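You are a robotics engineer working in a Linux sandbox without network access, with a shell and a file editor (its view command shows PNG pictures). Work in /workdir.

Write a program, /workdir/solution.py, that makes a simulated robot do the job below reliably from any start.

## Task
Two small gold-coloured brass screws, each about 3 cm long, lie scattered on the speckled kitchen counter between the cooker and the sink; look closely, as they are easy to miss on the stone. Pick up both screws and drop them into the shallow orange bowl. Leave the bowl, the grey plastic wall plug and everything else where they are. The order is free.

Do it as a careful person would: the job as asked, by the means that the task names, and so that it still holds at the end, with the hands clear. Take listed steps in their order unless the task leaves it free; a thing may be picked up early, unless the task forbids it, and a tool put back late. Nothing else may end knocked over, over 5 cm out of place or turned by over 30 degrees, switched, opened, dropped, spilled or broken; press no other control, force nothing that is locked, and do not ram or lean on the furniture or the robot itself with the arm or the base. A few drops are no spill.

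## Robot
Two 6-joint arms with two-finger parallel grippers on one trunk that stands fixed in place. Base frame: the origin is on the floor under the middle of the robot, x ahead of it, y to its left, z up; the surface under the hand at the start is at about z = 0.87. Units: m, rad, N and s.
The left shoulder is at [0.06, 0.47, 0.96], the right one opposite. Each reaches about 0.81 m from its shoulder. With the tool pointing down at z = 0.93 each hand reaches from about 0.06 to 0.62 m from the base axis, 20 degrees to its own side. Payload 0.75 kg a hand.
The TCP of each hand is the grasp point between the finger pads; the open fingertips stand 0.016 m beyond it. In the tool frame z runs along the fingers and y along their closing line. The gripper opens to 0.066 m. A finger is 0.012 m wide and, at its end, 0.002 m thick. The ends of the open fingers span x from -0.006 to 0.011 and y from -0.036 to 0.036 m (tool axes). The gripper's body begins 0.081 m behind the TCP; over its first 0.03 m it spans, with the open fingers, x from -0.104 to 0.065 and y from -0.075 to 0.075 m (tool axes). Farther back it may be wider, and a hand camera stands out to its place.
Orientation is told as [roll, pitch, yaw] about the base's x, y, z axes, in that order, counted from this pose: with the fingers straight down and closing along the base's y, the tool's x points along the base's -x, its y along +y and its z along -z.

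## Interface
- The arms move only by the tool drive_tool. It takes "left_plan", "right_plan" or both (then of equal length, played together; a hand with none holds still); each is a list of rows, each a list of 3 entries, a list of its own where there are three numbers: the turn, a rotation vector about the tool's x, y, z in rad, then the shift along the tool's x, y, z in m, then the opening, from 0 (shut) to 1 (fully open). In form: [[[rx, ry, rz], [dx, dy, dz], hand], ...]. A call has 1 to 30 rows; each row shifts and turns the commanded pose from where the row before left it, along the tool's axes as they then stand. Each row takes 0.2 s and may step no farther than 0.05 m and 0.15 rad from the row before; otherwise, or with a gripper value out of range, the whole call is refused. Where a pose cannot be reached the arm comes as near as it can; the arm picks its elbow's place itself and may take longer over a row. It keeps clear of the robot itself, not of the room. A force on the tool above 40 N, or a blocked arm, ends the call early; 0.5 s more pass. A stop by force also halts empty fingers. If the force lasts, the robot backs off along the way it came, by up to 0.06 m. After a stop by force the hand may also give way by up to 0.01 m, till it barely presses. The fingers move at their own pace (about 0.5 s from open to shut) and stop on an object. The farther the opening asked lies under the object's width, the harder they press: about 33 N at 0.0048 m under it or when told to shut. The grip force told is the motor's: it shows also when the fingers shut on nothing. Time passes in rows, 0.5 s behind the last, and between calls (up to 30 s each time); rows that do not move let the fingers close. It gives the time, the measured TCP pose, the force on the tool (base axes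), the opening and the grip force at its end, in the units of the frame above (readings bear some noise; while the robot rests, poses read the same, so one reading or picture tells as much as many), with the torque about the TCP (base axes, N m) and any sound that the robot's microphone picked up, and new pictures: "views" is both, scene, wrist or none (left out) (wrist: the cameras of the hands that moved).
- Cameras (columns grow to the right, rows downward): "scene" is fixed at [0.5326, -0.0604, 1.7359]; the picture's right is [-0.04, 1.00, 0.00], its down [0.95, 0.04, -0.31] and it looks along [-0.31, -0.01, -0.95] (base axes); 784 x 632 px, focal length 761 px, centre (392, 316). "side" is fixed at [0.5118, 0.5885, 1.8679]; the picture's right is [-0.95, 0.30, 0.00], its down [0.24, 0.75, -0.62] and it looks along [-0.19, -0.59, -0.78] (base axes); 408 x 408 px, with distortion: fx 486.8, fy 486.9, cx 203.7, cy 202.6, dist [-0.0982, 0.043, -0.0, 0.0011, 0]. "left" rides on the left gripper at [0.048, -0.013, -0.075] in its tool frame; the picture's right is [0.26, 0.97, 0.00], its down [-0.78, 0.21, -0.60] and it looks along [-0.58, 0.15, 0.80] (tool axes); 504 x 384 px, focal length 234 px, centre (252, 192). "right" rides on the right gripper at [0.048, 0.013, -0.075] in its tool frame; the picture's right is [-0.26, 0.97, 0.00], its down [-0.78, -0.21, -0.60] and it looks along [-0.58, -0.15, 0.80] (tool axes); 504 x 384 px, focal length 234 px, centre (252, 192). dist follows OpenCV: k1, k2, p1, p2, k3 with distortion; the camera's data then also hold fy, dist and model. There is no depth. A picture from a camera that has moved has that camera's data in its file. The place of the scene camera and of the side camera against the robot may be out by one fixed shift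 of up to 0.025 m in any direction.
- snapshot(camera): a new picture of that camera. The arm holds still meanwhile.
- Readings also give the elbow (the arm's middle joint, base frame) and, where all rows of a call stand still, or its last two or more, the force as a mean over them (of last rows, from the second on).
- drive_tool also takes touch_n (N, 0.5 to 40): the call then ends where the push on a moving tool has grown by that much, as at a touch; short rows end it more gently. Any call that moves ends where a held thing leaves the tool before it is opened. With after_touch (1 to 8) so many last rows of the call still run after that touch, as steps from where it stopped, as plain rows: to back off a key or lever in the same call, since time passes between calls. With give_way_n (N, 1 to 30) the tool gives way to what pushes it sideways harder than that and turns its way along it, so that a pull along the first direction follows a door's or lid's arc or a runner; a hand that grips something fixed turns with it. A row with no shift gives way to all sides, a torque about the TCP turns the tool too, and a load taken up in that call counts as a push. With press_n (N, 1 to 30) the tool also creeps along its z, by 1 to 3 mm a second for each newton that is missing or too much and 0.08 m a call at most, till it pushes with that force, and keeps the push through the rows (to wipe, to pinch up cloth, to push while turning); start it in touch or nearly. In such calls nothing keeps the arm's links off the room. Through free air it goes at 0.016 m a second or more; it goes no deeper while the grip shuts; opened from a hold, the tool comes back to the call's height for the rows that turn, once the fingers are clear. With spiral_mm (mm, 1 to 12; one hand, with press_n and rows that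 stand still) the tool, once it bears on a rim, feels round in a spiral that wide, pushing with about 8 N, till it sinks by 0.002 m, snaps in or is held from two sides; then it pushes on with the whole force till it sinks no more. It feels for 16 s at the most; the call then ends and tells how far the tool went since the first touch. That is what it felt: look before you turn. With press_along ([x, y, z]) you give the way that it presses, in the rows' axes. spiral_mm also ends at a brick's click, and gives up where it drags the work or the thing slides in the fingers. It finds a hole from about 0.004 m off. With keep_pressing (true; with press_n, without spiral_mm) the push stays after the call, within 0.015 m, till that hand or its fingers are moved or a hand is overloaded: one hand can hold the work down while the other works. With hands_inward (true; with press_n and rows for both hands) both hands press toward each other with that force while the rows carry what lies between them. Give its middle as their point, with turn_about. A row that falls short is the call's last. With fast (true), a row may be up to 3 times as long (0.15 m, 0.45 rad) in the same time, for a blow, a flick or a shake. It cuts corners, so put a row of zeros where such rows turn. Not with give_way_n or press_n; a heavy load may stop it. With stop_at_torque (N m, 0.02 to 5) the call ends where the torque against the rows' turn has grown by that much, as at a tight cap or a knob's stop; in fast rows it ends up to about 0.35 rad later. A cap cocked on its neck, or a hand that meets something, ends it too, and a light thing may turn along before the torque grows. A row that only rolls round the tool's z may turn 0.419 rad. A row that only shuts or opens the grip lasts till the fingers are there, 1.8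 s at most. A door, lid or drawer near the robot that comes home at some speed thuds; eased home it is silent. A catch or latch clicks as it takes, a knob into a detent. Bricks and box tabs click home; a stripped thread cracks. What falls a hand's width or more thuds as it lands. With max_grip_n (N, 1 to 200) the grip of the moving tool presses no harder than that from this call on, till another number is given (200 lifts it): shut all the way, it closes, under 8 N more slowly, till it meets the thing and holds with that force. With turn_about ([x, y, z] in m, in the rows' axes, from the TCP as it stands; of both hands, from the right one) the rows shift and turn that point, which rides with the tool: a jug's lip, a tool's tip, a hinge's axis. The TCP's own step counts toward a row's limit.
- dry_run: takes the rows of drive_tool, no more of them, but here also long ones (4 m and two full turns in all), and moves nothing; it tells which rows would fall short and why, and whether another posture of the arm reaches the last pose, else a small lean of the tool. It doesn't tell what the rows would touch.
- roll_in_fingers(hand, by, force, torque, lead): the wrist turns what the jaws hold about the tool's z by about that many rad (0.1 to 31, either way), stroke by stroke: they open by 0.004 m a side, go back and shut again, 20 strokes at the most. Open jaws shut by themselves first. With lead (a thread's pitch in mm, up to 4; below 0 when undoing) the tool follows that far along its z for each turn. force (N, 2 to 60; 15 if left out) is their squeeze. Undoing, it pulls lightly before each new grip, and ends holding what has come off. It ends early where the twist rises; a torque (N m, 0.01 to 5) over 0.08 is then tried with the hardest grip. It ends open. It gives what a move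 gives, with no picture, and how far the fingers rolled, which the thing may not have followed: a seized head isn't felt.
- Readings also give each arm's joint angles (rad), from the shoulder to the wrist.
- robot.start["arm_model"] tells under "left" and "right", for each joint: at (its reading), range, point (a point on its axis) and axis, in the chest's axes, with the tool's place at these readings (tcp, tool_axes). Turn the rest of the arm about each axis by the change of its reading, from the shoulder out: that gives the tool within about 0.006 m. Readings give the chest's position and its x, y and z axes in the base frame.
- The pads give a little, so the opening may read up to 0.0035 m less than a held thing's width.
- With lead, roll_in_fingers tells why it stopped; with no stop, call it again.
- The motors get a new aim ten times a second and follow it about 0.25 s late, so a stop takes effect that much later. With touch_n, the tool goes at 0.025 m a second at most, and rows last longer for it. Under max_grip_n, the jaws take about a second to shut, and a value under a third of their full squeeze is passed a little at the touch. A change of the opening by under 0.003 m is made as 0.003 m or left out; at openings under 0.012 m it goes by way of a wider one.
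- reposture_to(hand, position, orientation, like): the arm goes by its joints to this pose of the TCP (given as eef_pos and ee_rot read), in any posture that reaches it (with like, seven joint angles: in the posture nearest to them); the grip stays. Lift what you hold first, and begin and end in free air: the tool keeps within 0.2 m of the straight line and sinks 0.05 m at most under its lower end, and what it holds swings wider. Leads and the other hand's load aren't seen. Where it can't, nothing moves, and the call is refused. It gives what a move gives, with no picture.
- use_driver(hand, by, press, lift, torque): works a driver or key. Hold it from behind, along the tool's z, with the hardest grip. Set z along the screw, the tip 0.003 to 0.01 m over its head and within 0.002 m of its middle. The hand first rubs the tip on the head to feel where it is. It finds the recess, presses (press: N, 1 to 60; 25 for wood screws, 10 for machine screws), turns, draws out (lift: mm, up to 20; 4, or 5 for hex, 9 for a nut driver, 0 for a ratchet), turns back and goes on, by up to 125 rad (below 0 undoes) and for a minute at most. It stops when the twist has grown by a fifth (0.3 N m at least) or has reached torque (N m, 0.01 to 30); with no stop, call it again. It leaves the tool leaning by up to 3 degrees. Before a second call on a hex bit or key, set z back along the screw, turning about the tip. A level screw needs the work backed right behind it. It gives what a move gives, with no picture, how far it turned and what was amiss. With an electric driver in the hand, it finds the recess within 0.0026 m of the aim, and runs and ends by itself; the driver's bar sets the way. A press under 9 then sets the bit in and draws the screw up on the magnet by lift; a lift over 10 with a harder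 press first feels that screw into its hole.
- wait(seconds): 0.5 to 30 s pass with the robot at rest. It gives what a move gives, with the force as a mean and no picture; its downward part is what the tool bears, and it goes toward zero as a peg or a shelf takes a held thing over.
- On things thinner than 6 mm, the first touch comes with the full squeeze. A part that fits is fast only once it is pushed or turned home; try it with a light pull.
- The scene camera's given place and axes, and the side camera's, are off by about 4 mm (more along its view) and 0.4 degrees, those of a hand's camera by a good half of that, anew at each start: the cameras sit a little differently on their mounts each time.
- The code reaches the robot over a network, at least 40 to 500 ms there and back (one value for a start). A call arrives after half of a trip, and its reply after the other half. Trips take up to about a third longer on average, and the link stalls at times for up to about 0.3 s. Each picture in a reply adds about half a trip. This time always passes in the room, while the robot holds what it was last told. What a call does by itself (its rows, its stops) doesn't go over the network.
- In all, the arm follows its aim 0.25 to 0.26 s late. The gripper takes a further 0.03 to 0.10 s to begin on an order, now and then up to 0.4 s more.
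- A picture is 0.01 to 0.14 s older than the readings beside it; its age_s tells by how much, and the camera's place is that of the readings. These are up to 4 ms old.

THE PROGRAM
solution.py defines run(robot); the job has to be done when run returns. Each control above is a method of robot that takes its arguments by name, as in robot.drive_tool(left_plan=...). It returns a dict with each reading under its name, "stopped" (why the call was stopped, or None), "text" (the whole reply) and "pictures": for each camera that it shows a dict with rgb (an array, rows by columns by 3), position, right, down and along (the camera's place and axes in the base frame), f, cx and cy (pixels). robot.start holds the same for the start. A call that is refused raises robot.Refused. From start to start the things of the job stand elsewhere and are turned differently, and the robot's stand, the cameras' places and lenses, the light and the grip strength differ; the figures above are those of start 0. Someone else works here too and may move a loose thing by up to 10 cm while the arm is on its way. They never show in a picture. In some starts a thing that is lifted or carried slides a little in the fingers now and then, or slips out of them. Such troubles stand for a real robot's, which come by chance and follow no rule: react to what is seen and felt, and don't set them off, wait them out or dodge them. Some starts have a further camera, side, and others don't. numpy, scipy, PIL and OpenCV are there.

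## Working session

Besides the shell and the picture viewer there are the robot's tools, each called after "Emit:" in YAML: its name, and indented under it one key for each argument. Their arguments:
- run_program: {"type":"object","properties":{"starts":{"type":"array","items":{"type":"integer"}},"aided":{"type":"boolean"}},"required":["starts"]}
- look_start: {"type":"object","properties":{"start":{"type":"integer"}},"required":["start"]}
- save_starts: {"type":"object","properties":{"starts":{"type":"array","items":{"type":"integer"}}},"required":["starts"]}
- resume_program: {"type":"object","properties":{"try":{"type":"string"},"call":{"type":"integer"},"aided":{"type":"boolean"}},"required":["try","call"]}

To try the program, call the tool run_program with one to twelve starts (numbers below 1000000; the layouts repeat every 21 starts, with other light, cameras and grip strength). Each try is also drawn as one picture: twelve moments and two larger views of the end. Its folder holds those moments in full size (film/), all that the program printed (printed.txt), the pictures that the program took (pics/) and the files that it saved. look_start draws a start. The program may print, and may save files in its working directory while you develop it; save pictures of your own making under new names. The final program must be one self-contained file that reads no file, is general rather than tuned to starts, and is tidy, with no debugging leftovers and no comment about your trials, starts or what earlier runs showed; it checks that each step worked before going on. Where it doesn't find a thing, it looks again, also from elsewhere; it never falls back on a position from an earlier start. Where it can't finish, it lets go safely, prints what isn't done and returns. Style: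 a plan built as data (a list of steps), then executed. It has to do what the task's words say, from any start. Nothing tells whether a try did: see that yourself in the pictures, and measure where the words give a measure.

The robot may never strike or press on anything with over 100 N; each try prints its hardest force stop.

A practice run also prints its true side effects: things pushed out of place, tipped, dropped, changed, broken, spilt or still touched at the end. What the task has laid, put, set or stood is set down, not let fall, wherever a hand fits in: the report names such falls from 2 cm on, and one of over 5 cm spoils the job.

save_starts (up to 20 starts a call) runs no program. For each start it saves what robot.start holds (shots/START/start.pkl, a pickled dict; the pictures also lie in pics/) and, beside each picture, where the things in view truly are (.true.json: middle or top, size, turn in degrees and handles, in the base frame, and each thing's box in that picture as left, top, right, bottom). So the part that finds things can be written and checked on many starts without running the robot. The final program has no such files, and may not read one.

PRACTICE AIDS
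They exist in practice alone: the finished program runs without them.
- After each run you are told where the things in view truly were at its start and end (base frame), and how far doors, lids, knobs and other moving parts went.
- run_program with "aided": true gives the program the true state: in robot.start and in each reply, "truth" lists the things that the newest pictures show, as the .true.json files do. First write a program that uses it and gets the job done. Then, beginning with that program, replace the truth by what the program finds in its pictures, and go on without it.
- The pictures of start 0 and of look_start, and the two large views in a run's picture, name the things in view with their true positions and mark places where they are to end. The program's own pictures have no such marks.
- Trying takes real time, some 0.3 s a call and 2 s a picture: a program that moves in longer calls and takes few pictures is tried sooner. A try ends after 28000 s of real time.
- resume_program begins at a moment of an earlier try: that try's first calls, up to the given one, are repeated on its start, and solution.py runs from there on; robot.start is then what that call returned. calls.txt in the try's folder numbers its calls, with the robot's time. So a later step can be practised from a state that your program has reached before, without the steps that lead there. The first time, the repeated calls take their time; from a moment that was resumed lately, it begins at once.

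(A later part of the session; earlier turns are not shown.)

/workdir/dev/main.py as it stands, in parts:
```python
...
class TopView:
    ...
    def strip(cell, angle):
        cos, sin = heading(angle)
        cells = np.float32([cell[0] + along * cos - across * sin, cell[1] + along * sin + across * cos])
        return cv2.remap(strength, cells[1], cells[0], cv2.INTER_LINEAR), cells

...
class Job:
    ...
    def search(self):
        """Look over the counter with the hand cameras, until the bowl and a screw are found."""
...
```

Emit:
run_program:
  starts: [1,2,3,4,5,6]

```text
start 1: the program ran to its end; ended at 72 s after 38 calls; force stops 0; side effects: none; picture: runs/006_start1/film.png
truly, at the start (base frame, m): wood screw middle [0.374, 0.22, 0.873], turned 19.0 degrees; bowl middle [0.491, 0.202, 0.896], turned 95.0 degrees; wood screw middle [0.357, 0.139, 0.873], turned 66.0 degrees; milk jug middle [0.683, 0.501, 0.94], turned -110.0 degrees; front right burner knob middle [0.314, 0.42, 0.735], turned to 0.0 degrees (shut 0.0, open 160.0); back right burner knob middle [0.314, 0.52, 0.735], turned to 0.0 degrees (shut 0.0, open 160.0); back left burner knob middle [0.314, 0.62, 0.735], turned to 0.0 degrees (shut 0.0, open 160.0)
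truly, at the end (base frame, m): wood screw middle [0.502, 0.212, 0.878], turned 56.0 degrees; bowl middle [0.491, 0.202, 0.896], turned 95.0 degrees; wood screw middle [0.487, 0.191, 0.878], turned 62.0 degrees; front right burner knob middle [0.314, 0.42, 0.735], turned to 0.0 degrees (shut 0.0, open 160.0)
truly, parts that move: front right burner knob turns from 0 (shut) to 160 (open) degrees: 0 at the start, 0 to 0 on the way, 0 at the end; back right burner knob turns from 0 (shut) to 160 (open) degrees: 0 at the start, 0 to 0 on the way, 0 at the end; back left burner knob turns from 0 (shut) to 160 (open) degrees: 0 at the start, 0 to 0 on the way, 0 at the end; pot cupboard door turns from 0 (shut) to 95 (open) degrees: 0 at the start, 0 to 0 on the way, 0 at the end
move the hands out of the view
look over the counter
choose a screw and a hand
hover over the screw
line the fingers up with it
touch the counter
pinch the screw
lift it
carry it over the bowl
lower it into the bowl
let it go
move the hands out of the view
look over the counter
choose a screw and a hand
hover over the screw
line the fingers up with it
touch the counter
pinch the screw
lift it
carry it over the bowl
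lower it into the bowl
let it go
move the hands out of the view
look over the counter
Done: both screws are in the bowl.

start 2: the program ran to its end; ended at 101 s after 42 calls; force stops 0; side effects: none; picture: runs/006_start2/film.png
truly, at the start (base frame, m): wood screw middle [0.31, 0.073, 0.873], turned 155.0 degrees; bowl middle [0.492, 0.058, 0.896], turned 71.0 degrees; wood screw middle [0.308, 0.016, 0.873], turned 114.0 degrees; wall plug middle [0.46, -0.113, 0.873], turned -30.0 degrees; front right burner knob middle [0.264, 0.37, 0.735], turned to 0.0 degrees (shut 0.0, open 160.0)
truly, at the end (base frame, m): wood screw middle [0.498, 0.07, 0.878], turned -135.0 degrees; bowl middle [0.492, 0.058, 0.896], turned 71.0 degrees; wood screw middle [0.484, 0.048, 0.878], turned 45.0 degrees; milk jug middle [0.633, 0.451, 0.94], turned -110.0 degrees; front right burner knob middle [0.264, 0.37, 0.735], turned to 0.0 degrees (shut 0.0, open 160.0)
truly, parts that move: front right burner knob turns from 0 (shut) to 160 (open) degrees: 0 at the start, 0 to 0 on the way, 0 at the end; back right burner knob turns from 0 (shut) to 160 (open) degrees: 0 at the start, 0 to 0 on the way, 0 at the end; back left burner knob turns from 0 (shut) to 160 (open) degrees: 0 at the start, 0 to 0 on the way, 0 at the end; pot cupboard door turns from 0 (shut) to 95 (open) degrees: 0 at the start, 0 to 0 on the way, 0 at the end
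move the hands out of the view
look over the counter
choose a screw and a hand
hover over the screw
line the fingers up with it
touch the counter
pinch the screw
lift it
carry it over the bowl
lower it into the bowl
let it go
move the hands out of the view
look over the counter
choose a screw and a hand
hover over the screw
line the fingers up with it
touch the counter
pinch the screw
lift it
carry it over the bowl
lower it into the bowl
let it go
move the hands out of the view
look over the counter
Done: both screws are in the bowl.

start 3: the program ran to its end; ended at 75 s after 40 calls; force stops 0; side effects: none; picture: runs/006_start3/film.png
truly, at the start (base frame, m): wood screw middle [0.348, 0.071, 0.873], turned -7.0 degrees; bowl middle [0.479, -0.034, 0.896], turned 87.0 degrees; wood screw middle [0.34, -0.134, 0.873], turned 139.0 degrees; wall plug middle [0.46, -0.219, 0.873], turned -30.0 degrees
truly, at the end (base frame, m): wood screw middle [0.465, -0.042, 0.878], turned -154.0 degrees; bowl middle [0.479, -0.034, 0.896], turned 87.0 degrees; wood screw middle [0.495, -0.045, 0.878], turned -9.0 degrees; back right burner knob middle [0.264, 0.47, 0.735], turned to 0.0 degrees (shut 0.0, open 160.0); front right burner knob middle [0.264, 0.37, 0.735], turned to 0.0 degrees (shut 0.0, open 160.0); wall plug middle [0.46, -0.219, 0.873], turned -30.0 degrees
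truly, parts that move: back right burner knob turns from 0 (shut) to 160 (open) degrees: 0 at the start, 0 to 0 on the way, 0 at the end; back left burner knob turns from 0 (shut) to 160 (open) degrees: 0 at the start, 0 to 0 on the way, 0 at the end; front right burner knob turns from 0 (shut) to 160 (open) degrees: 0 at the start, 0 to 0 on the way, 0 at the end; pot cupboard door turns from 0 (shut) to 95 (open) degrees: 0 at the start, 0 to 0 on the way, 0 at the end
move the hands out of the view
look over the counter
choose a screw and a hand
hover over the screw
line the fingers up with it
touch the counter
pinch the screw
lift it
carry it over the bowl
lower it into the bowl
let it go
move the hands out of the view
look over the counter
choose a screw and a hand
hover over the screw
line the fingers up with it
touch the counter
pinch the screw
lift it
carry it over the bowl
lower it into the bowl
let it go
move the hands out of the view
look over the counter
Done: both screws are in the bowl.

start 4: the program ran to its end; ended at 77 s after 43 calls; force stops 0; side effects: none; picture: runs/006_start4/film.png
truly, at the start (base frame, m): wood screw middle [0.355, -0.171, 0.873], turned 41.0 degrees; bowl middle [0.604, -0.095, 0.896], turned -98.0 degrees; wood screw middle [0.352, -0.262, 0.873], turned 153.0 degrees; wall plug middle [0.51, -0.271, 0.873], turned -30.0 degrees; milk jug middle [0.683, 0.401, 0.94], turned -110.0 degrees; back left burner knob middle [0.314, 0.52, 0.735], turned to 0.0 degrees (shut 0.0, open 160.0); back right burner knob middle [0.314, 0.42, 0.735], turned to 0.0 degrees (shut 0.0, open 160.0); front left burner knob middle [0.314, 0.62, 0.735], turned to 0.0 degrees (shut 0.0, open 160.0); front right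 burner knob middle [0.314, 0.32, 0.735], turned to 0.0 degrees (shut 0.0, open 160.0); sponge middle [0.55, -0.51, 0.729]; oven knob middle [0.316, 0.71, 0.735], turned to 0.0 degrees (shut 0.0, open 180.0)
truly, at the end (base frame, m): wood screw middle [0.623, -0.114, 0.878], turned -61.0 degrees; bowl middle [0.604, -0.095, 0.896], turned -98.0 degrees; wood screw middle [0.6, -0.084, 0.878], turned 125.0 degrees; wall plug middle [0.51, -0.271, 0.873], turned -30.0 degrees; back left burner knob middle [0.314, 0.52, 0.735], turned to 0.0 degrees (shut 0.0, open 160.0); back right burner knob middle [0.314, 0.42, 0.735], turned to 0.0 degrees (shut 0.0, open 160.0); front left burner knob middle [0.314, 0.62, 0.735], turned to 0.0 degrees (shut 0.0, open 160.0); front right burner knob middle [0.314, 0.32, 0.735], turned to 0.0 degrees (shut 0.0, open 160.0); milk jug middle [0.683, 0.401, 0.94], turned -110.0 degrees
truly, parts that move: back left burner knob turns from 0 (shut) to 160 (open) degrees: 0 at the start, 0 to 0 on the way, 0 at the end; back right burner knob turns from 0 (shut) to 160 (open) degrees: 0 at the start, 0 to 0 on the way, 0 at the end; front left burner knob turns from 0 (shut) to 160 (open) degrees: 0 at the start, 0 to 0 on the way, 0 at the end; front right burner knob turns from 0 (shut) to 160 (open) degrees: 0 at the start, 0 to 0 on the way, 0 at the end; oven knob turns from 0 (shut) to 180 (open) degrees: 0 at the start, 0 to 0 on the way, 0 at the end; left sink cupboard door turns from 0 (shut) to 95 (open) degrees: 0 at the start, 0 to 0 on the way, 0 at the end; pot cupboard door turns from 0 (shut) to 95 (open) degrees: 0 at the start, 0 to 0 on the way, 0 at the end
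move the hands out of the view
look over the counter
choose a screw and a hand
hover over the screw
line the fingers up with it
touch the counter
pinch the screw
lift it
carry it over the bowl
lower it into the bowl
let it go
move the hands out of the view
look over the counter
choose a screw and a hand
hover over the screw
line the fingers up with it
touch the counter
pinch the screw
lift it
carry it over the bowl
lower it into the bowl
let it go
move the hands out of the view
look over the counter
Done: both screws are in the bowl.

start 5: the program ran to its end; ended at 95 s after 41 calls; force stops 0; side effects: none; picture: runs/006_start5/film.png
truly, at the start (base frame, m): wood screw middle [0.308, 0.2, 0.873], turned 158.0 degrees; bowl middle [0.578, 0.082, 0.896], turned -168.0 degrees; wood screw middle [0.299, 0.061, 0.873], turned -29.0 degrees; wall plug middle [0.46, -0.01, 0.873], turned -30.0 degrees; front right burner knob middle [0.264, 0.37, 0.735], turned to 0.0 degrees (shut 0.0, open 160.0); milk jug middle [0.633, 0.451, 0.94], turned -110.0 degrees
truly, at the end (base frame, m): wood screw middle [0.563, 0.064, 0.878], turned 49.0 degrees; bowl middle [0.578, 0.082, 0.896], turned -168.0 degrees; wood screw middle [0.58, 0.09, 0.878], turned 53.0 degrees; milk jug middle [0.633, 0.451, 0.94], turned -110.0 degrees; back right burner knob middle [0.264, 0.47, 0.735], turned to 0.0 degrees (shut 0.0, open 160.0); front right burner knob middle [0.264, 0.37, 0.735], turned to 0.0 degrees (shut 0.0, open 160.0)
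truly, parts that move: front right burner knob turns from 0 (shut) to 160 (open) degrees: 0 at the start, 0 to 0 on the way, 0 at the end; back right burner knob turns from 0 (shut) to 160 (open) degrees: 0 at the start, 0 to 0 on the way, 0 at the end; back left burner knob turns from 0 (shut) to 160 (open) degrees: 0 at the start, 0 to 0 on the way, 0 at the end; pot cupboard door turns from 0 (shut) to 95 (open) degrees: 0 at the start, 0 to 0 on the way, 0 at the end
move the hands out of the view
look over the counter
choose a screw and a hand
hover over the screw
line the fingers up with it
touch the counter
pinch the screw
lift it
carry it over the bowl
lower it into the bowl
let it go
move the hands out of the view
look over the counter
choose a screw and a hand
hover over the screw
line the fingers up with it
touch the counter
pinch the screw
lift it
carry it over the bowl
lower it into the bowl
let it go
move the hands out of the view
look over the counter
Done: both screws are in the bowl.

start 6: the program ran to its end; ended at 101 s after 42 calls; force stops 0; side effects: none; picture: runs/006_start6/film.png
truly, at the start (base frame, m): wood screw middle [0.324, 0.204, 0.873], turned 169.0 degrees; bowl middle [0.542, 0.193, 0.896], turned -110.0 degrees; wood screw middle [0.338, 0.021, 0.873], turned 28.0 degrees; front right burner knob middle [0.264, 0.37, 0.735], turned to 0.0 degrees (shut 0.0, open 160.0); wall plug middle [0.46, -0.022, 0.873], turned -30.0 degrees; milk jug middle [0.633, 0.451, 0.94], turned -110.0 degrees
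truly, at the end (base frame, m): wood screw middle [0.545, 0.205, 0.878], turned -123.0 degrees; bowl middle [0.542, 0.193, 0.896], turned -110.0 degrees; wood screw middle [0.541, 0.184, 0.878], turned 61.0 degrees; milk jug middle [0.633, 0.451, 0.94], turned -110.0 degrees; back right burner knob middle [0.264, 0.47, 0.735], turned to 0.0 degrees (shut 0.0, open 160.0); back left burner knob middle [0.264, 0.57, 0.735], turned to 0.0 degrees (shut 0.0, open 160.0); front right burner knob middle [0.264, 0.37, 0.735], turned to 0.0 degrees (shut 0.0, open 160.0)
truly, parts that move: front right burner knob turns from 0 (shut) to 160 (open) degrees: 0 at the start, 0 to 0 on the way, 0 at the end; back right burner knob turns from 0 (shut) to 160 (open) degrees: 0 at the start, 0 to 0 on the way, 0 at the end; back left burner knob turns from 0 (shut) to 160 (open) degrees: 0 at the start, 0 to 0 on the way, 0 at the end; pot cupboard door turns from 0 (shut) to 95 (open) degrees: 0 at the start, 0 to 0 on the way, 0 at the end
move the hands out of the view
look over the counter
choose a screw and a hand
hover over the screw
line the fingers up with it
touch the counter
pinch the screw
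lift it
carry it over the bowl
lower it into the bowl
let it go
move the hands out of the view
look over the counter
choose a screw and a hand
hover over the screw
line the fingers up with it
touch the counter
pinch the screw
lift it
carry it over the bowl
lower it into the bowl
let it go
move the hands out of the view
look over the counter
Done: both screws are in the bowl.
```

```bash
cd /workdir && ls runs runs/006_start4 && cmp dev/main.py solution.py && cut -c1-230 runs/006_start4/dev.txt
```

```text
runs:
003_start0
004_start9
005_start0
005_start17
005_start9
006_start1
006_start2
006_start3
006_start4
006_start5
006_start6

runs/006_start4:
calls.txt
dev.txt
film
film.png
pics
printed.txt
solution.py
    == move the hands out of the view
    t1.4 left at [0.3035 0.4703 1.1284] lag [ 3.5  0.3 -1.6] [-0.   0.2 -0. ] F [12.5, -1.9, 9.0] w 0.066 None []
    t2.9 right at [ 0.3037 -0.4693  1.1283] lag [ 3.7  0.7 -1.7] [ 0.   0.1 -0.2] F [11.4, 2.0, 7.6] w 0.066 None []
    == look over the counter
    bowl [ 0.5892 -0.0805] sectors 36 out 0.00
    in bowl []
    bars [([0.3361, -0.2468], 62, 0.189, 0.98), ([0.3418, -0.157], -49, 0.102, 0.99), ([0.795, 0.1908], -26, 0.075, 0.0), ([0.3013, -0.3186], 89, 0.053, 0.0)]
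    == choose a screw and a hand
    == hover over the screw
    cost 0.2 [62.  0.  0.]
    t7.4 right at [ 0.3342 -0.2496  0.9664] lag [-1.9 -2.8  1.4] [-0.3 -0.4 -0.5] F [-8.9, -7.9, -1.6] w 0.066 None []
    reg 339/339 [-13.6  15.1  -2.3] [-0.   0.1 -1.1]
    bowl [ 0.5892 -0.0805] sectors 36 out 0.00
    bars [([0.3367, -0.2461], 63, 0.268, 1.0), ([0.3399, -0.1543], -49, 0.202, 1.0), ([0.2969, -0.2512], -88, 0.124, 0.0), ([0.2972, -0.1835], 86, 0.065, 0.02)]
    cost 0.04 [63.  0.  0.]
    == line the fingers up with it
    t9.5 right at [ 0.3378 -0.2455  0.915 ] lag [1.1 0.6 5. ] [ 0.3 -0.7 -0.1] F [0.3, 2.3, 6.5] w 0.0224 None []
    reg 175/175 [-13.6  15.2  -1.7] [ 0.   0.1 -1.1]
    bowl [ 0.5892 -0.0805] sectors 36 out 0.00
    bars [([0.3368, -0.2458], 63, 0.317, 1.0)]
    miss 1.3 1.0 0.3 h 45.6
    t11.4 right at [ 0.3373 -0.2459  0.8916] lag [1.5 0.6 4.6] [ 0.2 -0.8 -0.1] F [1.7, 1.0, 6.8] w 0.0224 None []
    reg 147/147 [-13.6  15.1  -1.7] [ 0.   0.1 -1.2]
    bowl [ 0.5892 -0.0805] sectors 36 out 0.00
    bars [([0.3366, -0.2462], 63, 0.336, 1.0)]
    miss 0.6 0.5 -0.0 h 21.6
    == touch the counter
    t13.2 right at [ 0.3376 -0.2456  0.8745] lag [2.6 1.2 5. ] [ 0.1 -1.  -0. ] F [1.6, 0.8, 6.7] w 0.0224 None []
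    t14.2 right at [ 0.3373 -0.2458  0.8711] lag [2.3 1.  4.6] [ 0.1 -1.  -0. ] F [1.5, 2.4, 6.7] w 0.0224 None []
    t15.2 right at [ 0.3376 -0.2456  0.8685] lag [2.6 1.2 5. ] [ 0.1 -1.  -0. ] F [1.8, 2.2, 11.5] w 0.0224 None []
    t16.1 right at [ 0.3379 -0.2457  0.8685] lag [2.8 1.1 8. ] [ 0.1 -1.1  0. ] F [4.9, 3.1, 17.8] w 0.0227 None []
    reg 108/108 [-13.7  15.1  -1.5] [-0.   0.1 -1.2]
    bowl [ 0.5891 -0.0805] sectors 36 out 0.00
    bars [([0.3365, -0.2463], 63, 0.353, 0.88), ([0.2983, -0.2695], 89, 0.095, 0.0)]
    miss 1.1 0.9 -0.2 h -1.3
    == pinch the screw
    t18.2 right at [ 0.3367 -0.2447  0.8685] lag [1.7 2.2 7.8] [ 0.3 -1.   0.1] F [-1.2, 0.3, 15.9] w 0.0056 None []
    == lift it
    t20.1 right at [ 0.3347 -0.2477  0.8995] lag [ -1.9  -3.  -10.5] [-1.2  1.  -0. ] F [0.0, -0.2, -9.6] w 0.0056 None []
    == carry it over the bowl
    reg 121/121 [-13.7  15.1  -1.8] [-0.   0.1 -1.1]
    bowl [ 0.5892 -0.0805] sectors 36 out 0.00
    drop 1.55 [ 0.583 -0.072  0.892] [ 36. -30.  -0.]
    t24.7 right at [ 0.5498 -0.0969  0.9447] lag [  0.8  -0.4 -20.3] [-1.6  1.5  0.4] F [18.1, 12.4, 1.4] w 0.0056 None []
    reg 133/133 [-14.6  13.7  -3. ] [ 0.3  0.4 -1. ]
    bowl [ 0.5894 -0.0803] sectors 32 out 0.00
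    == lower it into the bowl
    t27.0 right at [ 0.5753 -0.0793  0.9054] lag [-0.9 -2.9 -1.1] [-0.4  0.4 -0.1] F [-19.8, -14.9, -2.0] w 0.0056 None []
    t28.1 right at [ 0.5837 -0.0712  0.8933] lag [ 0.2 -2.4 -0.3] [-0.6  0.4 -0.2] F [-13.4, -10.7, 0.9] w 0.0056 None []
    bowl [ 0.5895 -0.0798] sectors 26 out 0.00
    == let it go
    t30.3 right at [ 0.5838 -0.0712  0.8938] lag [ 0.3 -2.4  0.2] [-0.6  0.4 -0.2] F [-1.2, -1.4, -0.7] w 0.0156 None []
    t32.5 right at [ 0.554  -0.0937  0.9635] lag [  3.2   1.5 -21.5] [-1.2  1.2 -0. ] F [23.2, 16.2, 2.2] w 0.0156 None []
    t34.2 right at [ 0.5528 -0.0947  0.9631] lag [  2.    0.5 -21.9] [-1.4  1.3 -0. ] F [10.0, 8.2, -2.5] w 0.0655 None []
    reg 141/141 [-14.8  13.8  -3.2] [ 0.3  0.4 -1. ]
    bowl [ 0.5895 -0.0801] sectors 32 out 0.00
    in bowl [([0.58, -0.072], 34, 0.246)]
    == move the hands out of the view
    t35.9 right at [ 0.5523 -0.0963  0.9816] lag [ 0.6 -1.  -3.4] [-0.5  0.1 -0. ] F [-18.9, -14.7, -7.0] w 0.0655 None []
    t39.5 right at [ 0.3014 -0.4679  1.1229] lag [ 1.4  2.1 -7.1] [0.2 0.8 0.1] F [1.2, 1.3, -8.4] w 0.0655 None []
    == look over the counter
    bowl [ 0.5891 -0.0805] sectors 36 out 0.00
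    in bowl [([0.582, -0.071], 37, 0.212)]
    bars [([0.3418, -0.157], -49, 0.101, 0.98), ([0.795, 0.1907], -25, 0.071, 0.0), ([0.7892, 0.2218], 73, 0.054, 0.01)]
    == choose a screw and a hand
    == hover over the screw
    cost 0.83 [-49.   0.   0.]
    t43.5 right at [ 0.3391 -0.1596  0.9634] lag [-2.7 -2.6 -1.6] [-0.5 -0.2  0.2] F [-11.5, -11.8, -3.2] w 0.0655 None []
    reg 272/272 [-16.   15.   -2.4] [-0.3  0.2 -1.1]
    bowl [ 0.5891 -0.0805] sectors 36 out 0.00
    bars [([0.3399, -0.155], -49, 0.279, 1.0)]
    cost 0.72 [-49.   0.   0.]
    == line the fingers up with it
    t45.6 right at [ 0.3413 -0.1531  0.9143] lag [1.3 1.9 4.3] [-0.2 -0.7 -0.1] F [0.5, 2.1, 6.5] w 0.0221 None []
    reg 130/130 [-15.9  15.1  -1.8] [-0.3  0.2 -1.1]
    bowl [ 0.5892 -0.0806] sectors 36 out 0.00
    bars [([0.3399, -0.1551], -49, 0.27, 1.0)]
    miss -0.2 -2.8 -0.1 h 44.9
    t47.5 right at [ 0.34   -0.1556  0.8912] lag [1.4 1.4 3.5] [-0.  -0.9 -0. ] F [0.3, 1.0, 5.8] w 0.0221 None []
    reg 114/114 [-15.8  14.8  -1.6] [-0.3  0.2 -1.1]
    bowl [ 0.589  -0.0806] sectors 36 out 0.00
    bars [([0.3399, -0.1552], -49, 0.294, 0.98)]
    miss 0.7 0.3 -0.2 h 21.4
    == touch the counter
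    t49.3 right at [ 0.3403 -0.1558  0.8744] lag [1.8 0.7 3.9] [-0.1 -0.8  0.2] F [1.4, 0.9, 6.5] w 0.0221 None []
    t50.3 right at [ 0.3409 -0.1554  0.8716] lag [2.4 1.1 4.1] [-0.1 -0.9  0.2] F [2.2, 2.1, 6.3] w 0.0221 None []
    t51.2 right at [ 0.3405 -0.1558  0.8688] lag [2.  0.7 4.3] [-0.1 -0.9  0.2] F [-2.2, -1.5, 7.7] w 0.0221 None []
    t52.2 right at [ 0.341  -0.1556  0.8688] lag [2.4 1.  7.3] [ 0.1 -1.   0.2] F [3.3, 1.6, 17.4] w 0.0228 None []
    reg 93/93 [-15.9  15.   -1.7] [-0.3  0.2 -1.1]
    bowl [ 0.5889 -0.0806] sectors 36 out 0.00
    bars [([0.3401, -0.1553], -49, 0.329, 0.88)]
    miss 0.5 -0.5 0.4 h -1.3
    == pinch the screw
    t54.3 right at [ 0.3403 -0.1557  0.8687] lag [1.9 0.7 7.3] [-0.  -0.9  0.2] F [-2.4, -2.8, 12.9] w 0.0056 None []
    == lift it
    t56.1 right at [ 0.3386 -0.1586  0.8942] lag [ -1.8  -2.9 -15.8] [-1.8  1.3 -0.1] F [0.0, -0.6, -8.7] w 0.0056 None []
    == carry it over the bowl
    reg 81/81 [-15.6  15.1  -1.8] [-0.3  0.2 -1.1]
    bowl [ 0.5891 -0.0806] sectors 36 out 0.00
    drop 1.63 [ 0.596 -0.089  0.892] [ 36. -30.  -0.]
    t62.0 right at [ 0.561  -0.1122  0.9491] lag [ -0.9   2.1 -15.9] [-1.3  1.4 -0. ] F [17.2, 11.3, 2.8] w 0.0056 None []
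    reg 138/138 [-14.8  13.9  -3. ] [ 0.3  0.4 -1. ]
    bowl [ 0.5895 -0.08  ] sectors 32 out 0.00
    == lower it into the bowl
    t64.2 right at [ 0.5872 -0.0957  0.9043] lag [-1.9 -1.5 -2.2] [-0.5  0.4  0.1] F [-20.2, -14.2, -0.7] w 0.0056 None []
    t65.4 right at [ 0.5958 -0.09    0.8926] lag [-1.7 -2.1 -2.1] [-0.7  0.1  0.1] F [-20.5, -14.0, -1.0] w 0.0056 None []
    bowl [ 0.5894 -0.0798] sectors 26 out 0.00
    == let it go
    t68.0 right at [ 0.5957 -0.0906  0.8923] lag [-1.8 -2.6 -2.5] [-0.9  0.1  0.1] F [2.9, 1.9, 1.0] w 0.0156 None []
    t69.9 right at [ 0.5631 -0.1123  0.9646] lag [  1.5   2.6 -20.4] [-1.1  1.1  0.1] F [23.4, 14.7, 1.9] w 0.0156 None []
    t71.7 right at [ 0.5616 -0.1132  0.9629] lag [ -0.    1.8 -22.1] [-1.3  1.5  0.1] F [23.0, 16.0, 3.6] w 0.066 None []
    reg 145/145 [-15.   13.9  -3.3] [ 0.4  0.4 -1. ]
    bowl [ 0.5895 -0.0799] sectors 32 out 0.00
    in bowl [([0.604, -0.101], 30, 0.268), ([0.581, -0.072], 35, 0.254)]
    == move the hands out of the view
    t73.4 right at [ 0.5594 -0.1144  0.9762] lag [-1.  -0.5 -8.8] [-0.7  0.6 -0. ] F [-14.6, -10.7, -7.6] w 0.066 None []
    t76.8 right at [ 0.3033 -0.4675  1.1234] lag [ 3.3  2.5 -6.6] [ 0.3  1.1 -0.1] F [2.1, 1.3, -8.0] w 0.066 None []
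    == look over the counter
    bowl [ 0.5891 -0.0806] sectors 36 out 0.00
    in bowl [([0.582, -0.071], 36, 0.206), ([0.606, -0.1], 27, 0.171)]
    bars [([0.7949, 0.1908], -25, 0.072, 0.0), ([0.7891, 0.2213], 73, 0.051, 0.01)]
```

View /workdir/runs/006_start4/film.png

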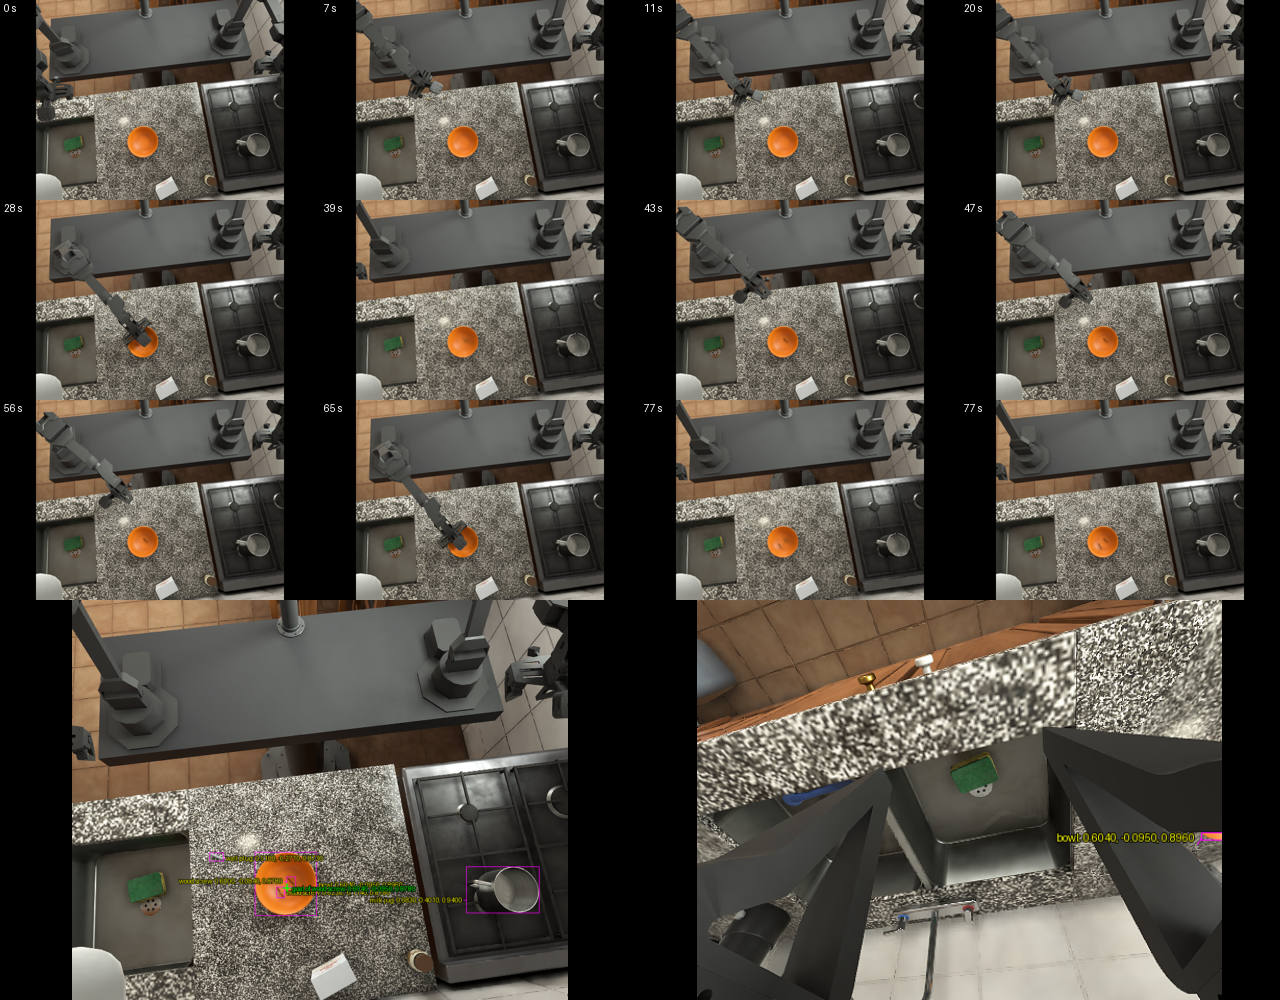

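```bash
cd /workdir && cat > dev/summ.py <<'EOF'
import sys,re,glob,ast,numpy as np
for d in sorted(sum((glob.glob(f'runs/{a}*') for a in sys.argv[1:]),[])):
    try: L=open(d+'/dev.txt').read().splitlines()
    except FileNotFoundError: continue
    F=[np.linalg.norm(ast.literal_eval(m.group(1))) for l in L if (m:=re.search(r' F (\[.*?\])',l))]
    reg=[tuple(map(int,m.groups())) for l in L if (m:=re.search(r'reg (\d+)/(\d+)',l))]
    step=None; touch=[]; n=0; last=None; cnt=[]; widths=[]; extra=set(); drops=[]; costs=[]; bowls=[]; sect=[]
    for l in L:
        l=l.strip()
        if l.startswith('=='):
            if step=='touch the counter': touch.append((n,last))
            step=l[3:]; n=0
        elif l.startswith('t'):
            n+=1
            if step in('pinch the screw','lower it into the bowl'): widths.append(re.search(r' w (\S+)',l).group(1)[3:])
            if not l.endswith('None []'): extra.add(l.split(' w ')[1][7:][:150])
        elif l.startswith('miss'): last=l[5:]
        elif l.startswith('in bowl'): cnt.append(str(len(re.findall(r'\(\[',l))))
        elif l.startswith('drop'): drops.append(l.split()[1])
        elif l.startswith('cost'): costs.append(float(l.split()[1]))
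        elif l.startswith('bowl') and step=='look over the counter': bowls.append(np.array(l[l.index('[')+1:l.index(']')].split(),float))
    print(d[5:],f'Fmax {max(F):.0f} regmin {min(reg)} cnt {"".join(cnt)} w {",".join(widths)} drop {drops} cost {max(costs)} bowlmove {np.round([np.linalg.norm(a-b)*1e3 for a,b in zip(bowls,bowls[1:])],1)}')
    print('    touch',touch,[l.strip() for l in L if 'FAILED' in l],extra or '')
EOF
python dev/summ.py 006; grep -h "^    t" runs/006_start2/dev.txt | cut -c1-140 | head -20
```

```text
006_start1 Fmax 24 regmin (16, 16) cnt 01132 w 056,056,056,056,056,056 drop ['0.19', '0.19'] cost 1.02 bowlmove [0.1 0. ]
    touch [(3, '-1.2 0.7 0.5 h 1.0'), (3, '-0.9 0.0 -0.1 h 3.9')] [] 
006_start2 Fmax 28 regmin (11, 11) cnt 02122 w 058,058,058,058,058,058 drop ['0.38', '0.38'] cost 0.69 bowlmove [0. 0.]
    touch [(4, '0.8 1.3 -0.4 h -0.1'), (4, '1.3 0.7 -0.1 h -0.7')] [] 
006_start3 Fmax 29 regmin (6, 6) cnt 01122 w 054,054,054,054,054,054 drop ['0.44', '1.4'] cost 0.48 bowlmove [0. 0.]
    touch [(3, '-0.6 0.5 -0.9 h 1.3'), (3, '-0.1 -1.0 -0.5 h 2.7')] [] 
006_start4 Fmax 28 regmin (81, 81) cnt 01122 w 056,056,056,056,056,056 drop ['1.55', '1.63'] cost 0.83 bowlmove [0.1 0.1]
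    touch [(4, '1.1 0.9 -0.2 h -1.3'), (4, '0.5 -0.5 0.4 h -1.3')] [] 
006_start5 Fmax 29 regmin (75, 75) cnt 02132 w 056,056,056,056,056,056 drop ['1.24', '1.21'] cost 0.71 bowlmove [0.1 0. ]
    touch [(4, '0.1 -0.9 -0.0 h -1.1'), (4, '-0.5 -1.6 -0.4 h -1.4')] [] 
006_start6 Fmax 33 regmin (12, 12) cnt 01132 w 054,054,054,054,054,054 drop ['0.22', '0.24'] cost 0.61 bowlmove [0.1 0. ]
    touch [(5, '-0.4 1.5 0.3 h -3.3'), (5, '0.1 -0.3 -0.2 h -3.6')] [] 
    t2.6 left at [0.3029 0.4699 1.1247] lag [ 2.9 -0.1 -5.3] [-0.7  0.9  0. ] F [0.9, -1.8, -5.9] w 0.0659 None []
    t5.9 right at [ 0.3022 -0.4703  1.1236] lag [ 2.2 -0.3 -6.4] [ 0.7  1.2 -0.1] F [3.0, 1.4, -4.0] w 0.0659 None []
    t11.7 left at [0.301  0.0044 0.9673] lag [-0.5  2.   2.3] [-0.  -0.4 -0.1] F [-9.8, 20.4, -5.3] w 0.0659 None []
    t14.4 left at [ 0.3022 -0.0017  0.9154] lag [-1.1 -1.5  5.4] [-0.4 -0.2 -0.3] F [1.6, -3.5, 6.0] w 0.0218 None []
    t16.9 left at [ 0.3037 -0.001   0.8924] lag [-0.7 -2.2  5.8] [-0.7 -0.5 -0.1] F [1.1, -2.5, 5.5] w 0.0218 None []
    t19.7 left at [ 3.044e-01 -5.000e-04  8.741e-01] lag [ 0.4 -2.5  5.9] [-0.3 -0.5 -0.1] F [1.1, -3.1, 4.7] w 0.0218 None []
    t21.0 left at [ 3.043e-01 -1.000e-04  8.715e-01] lag [ 0.3 -2.1  6.3] [-0.3 -0.5 -0.1] F [1.1, -3.0, 5.0] w 0.0218 None []
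    t22.3 left at [ 3.046e-01 -5.000e-04  8.697e-01] lag [ 0.6 -2.5  7.5] [-0.3 -0.5 -0.1] F [-1.3, 0.2, 7.7] w 0.0214 None []
    t23.6 left at [ 0.3048 -0.0009  0.8696] lag [ 0.8 -3.  10.4] [-0.4 -0.6 -0.1] F [4.6, -9.5, 14.4] w 0.0208 None []
    t27.1 left at [ 0.3047 -0.0015  0.8699] lag [ 1.  -3.3 10.4] [-0.6 -0.7 -0.2] F [3.3, -5.7, 13.2] w 0.0058 None []
    t29.2 left at [0.3032 0.0009 0.8917] lag [ -1.4   2.4 -18.3] [1.8 1.  0.1] F [-1.5, 1.2, -6.9] w 0.0058 None []
    t34.6 left at [0.4663 0.0463 0.9469] lag [ -0.5  -0.5 -18.1] [1.4 1.2 0.3] F [12.5, -12.3, 0.8] w 0.0058 None []
    t37.4 left at [0.479  0.0353 0.9075] lag [ 1.3 -0.5  4.8] [-0.3 -0.4  0.1] F [-1.0, 1.5, 4.4] w 0.0058 None []
    t38.9 left at [0.4798 0.033  0.8854] lag [ 0.8 -0.8  1.6] [-0.2 -0.1 -0.1] F [-13.8, 15.2, -2.2] w 0.0058 None []
    t42.3 left at [0.4791 0.0324 0.8862] lag [ 0.7 -0.8  1.6] [-0.1 -0.1 -0.1] F [-8.5, 8.0, -2.4] w 0.0157 None []
    t44.8 left at [0.465  0.0454 0.9612] lag [ -0.4  -0.8 -23.8] [ 1.5  1.7 -0. ] F [-0.5, -0.6, -6.7] w 0.0157 None []
    t46.9 left at [0.4655 0.0456 0.9655] lag [  0.1  -0.6 -19.5] [ 1.4  1.6 -0. ] F [-1.4, 1.1, -6.8] w 0.0659 None []
    t49.4 left at [0.4662 0.0464 0.9859] lag [ 0.1 -0.   0.9] [ 0. -0.  0.] F [-18.2, 18.9, -8.7] w 0.0659 None []
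    t53.3 left at [0.3002 0.4721 1.1221] lag [ 0.2  2.1 -7.9] [-0.9  1.1 -0. ] F [2.0, -0.9, -8.0] w 0.0659 None []
    t60.3 left at [0.3054 0.0575 0.9659] lag [-0.1  1.3  0.9] [-0.3 -0.3  0.6] F [-8.1, 14.7, -5.5] w 0.0659 None []
```

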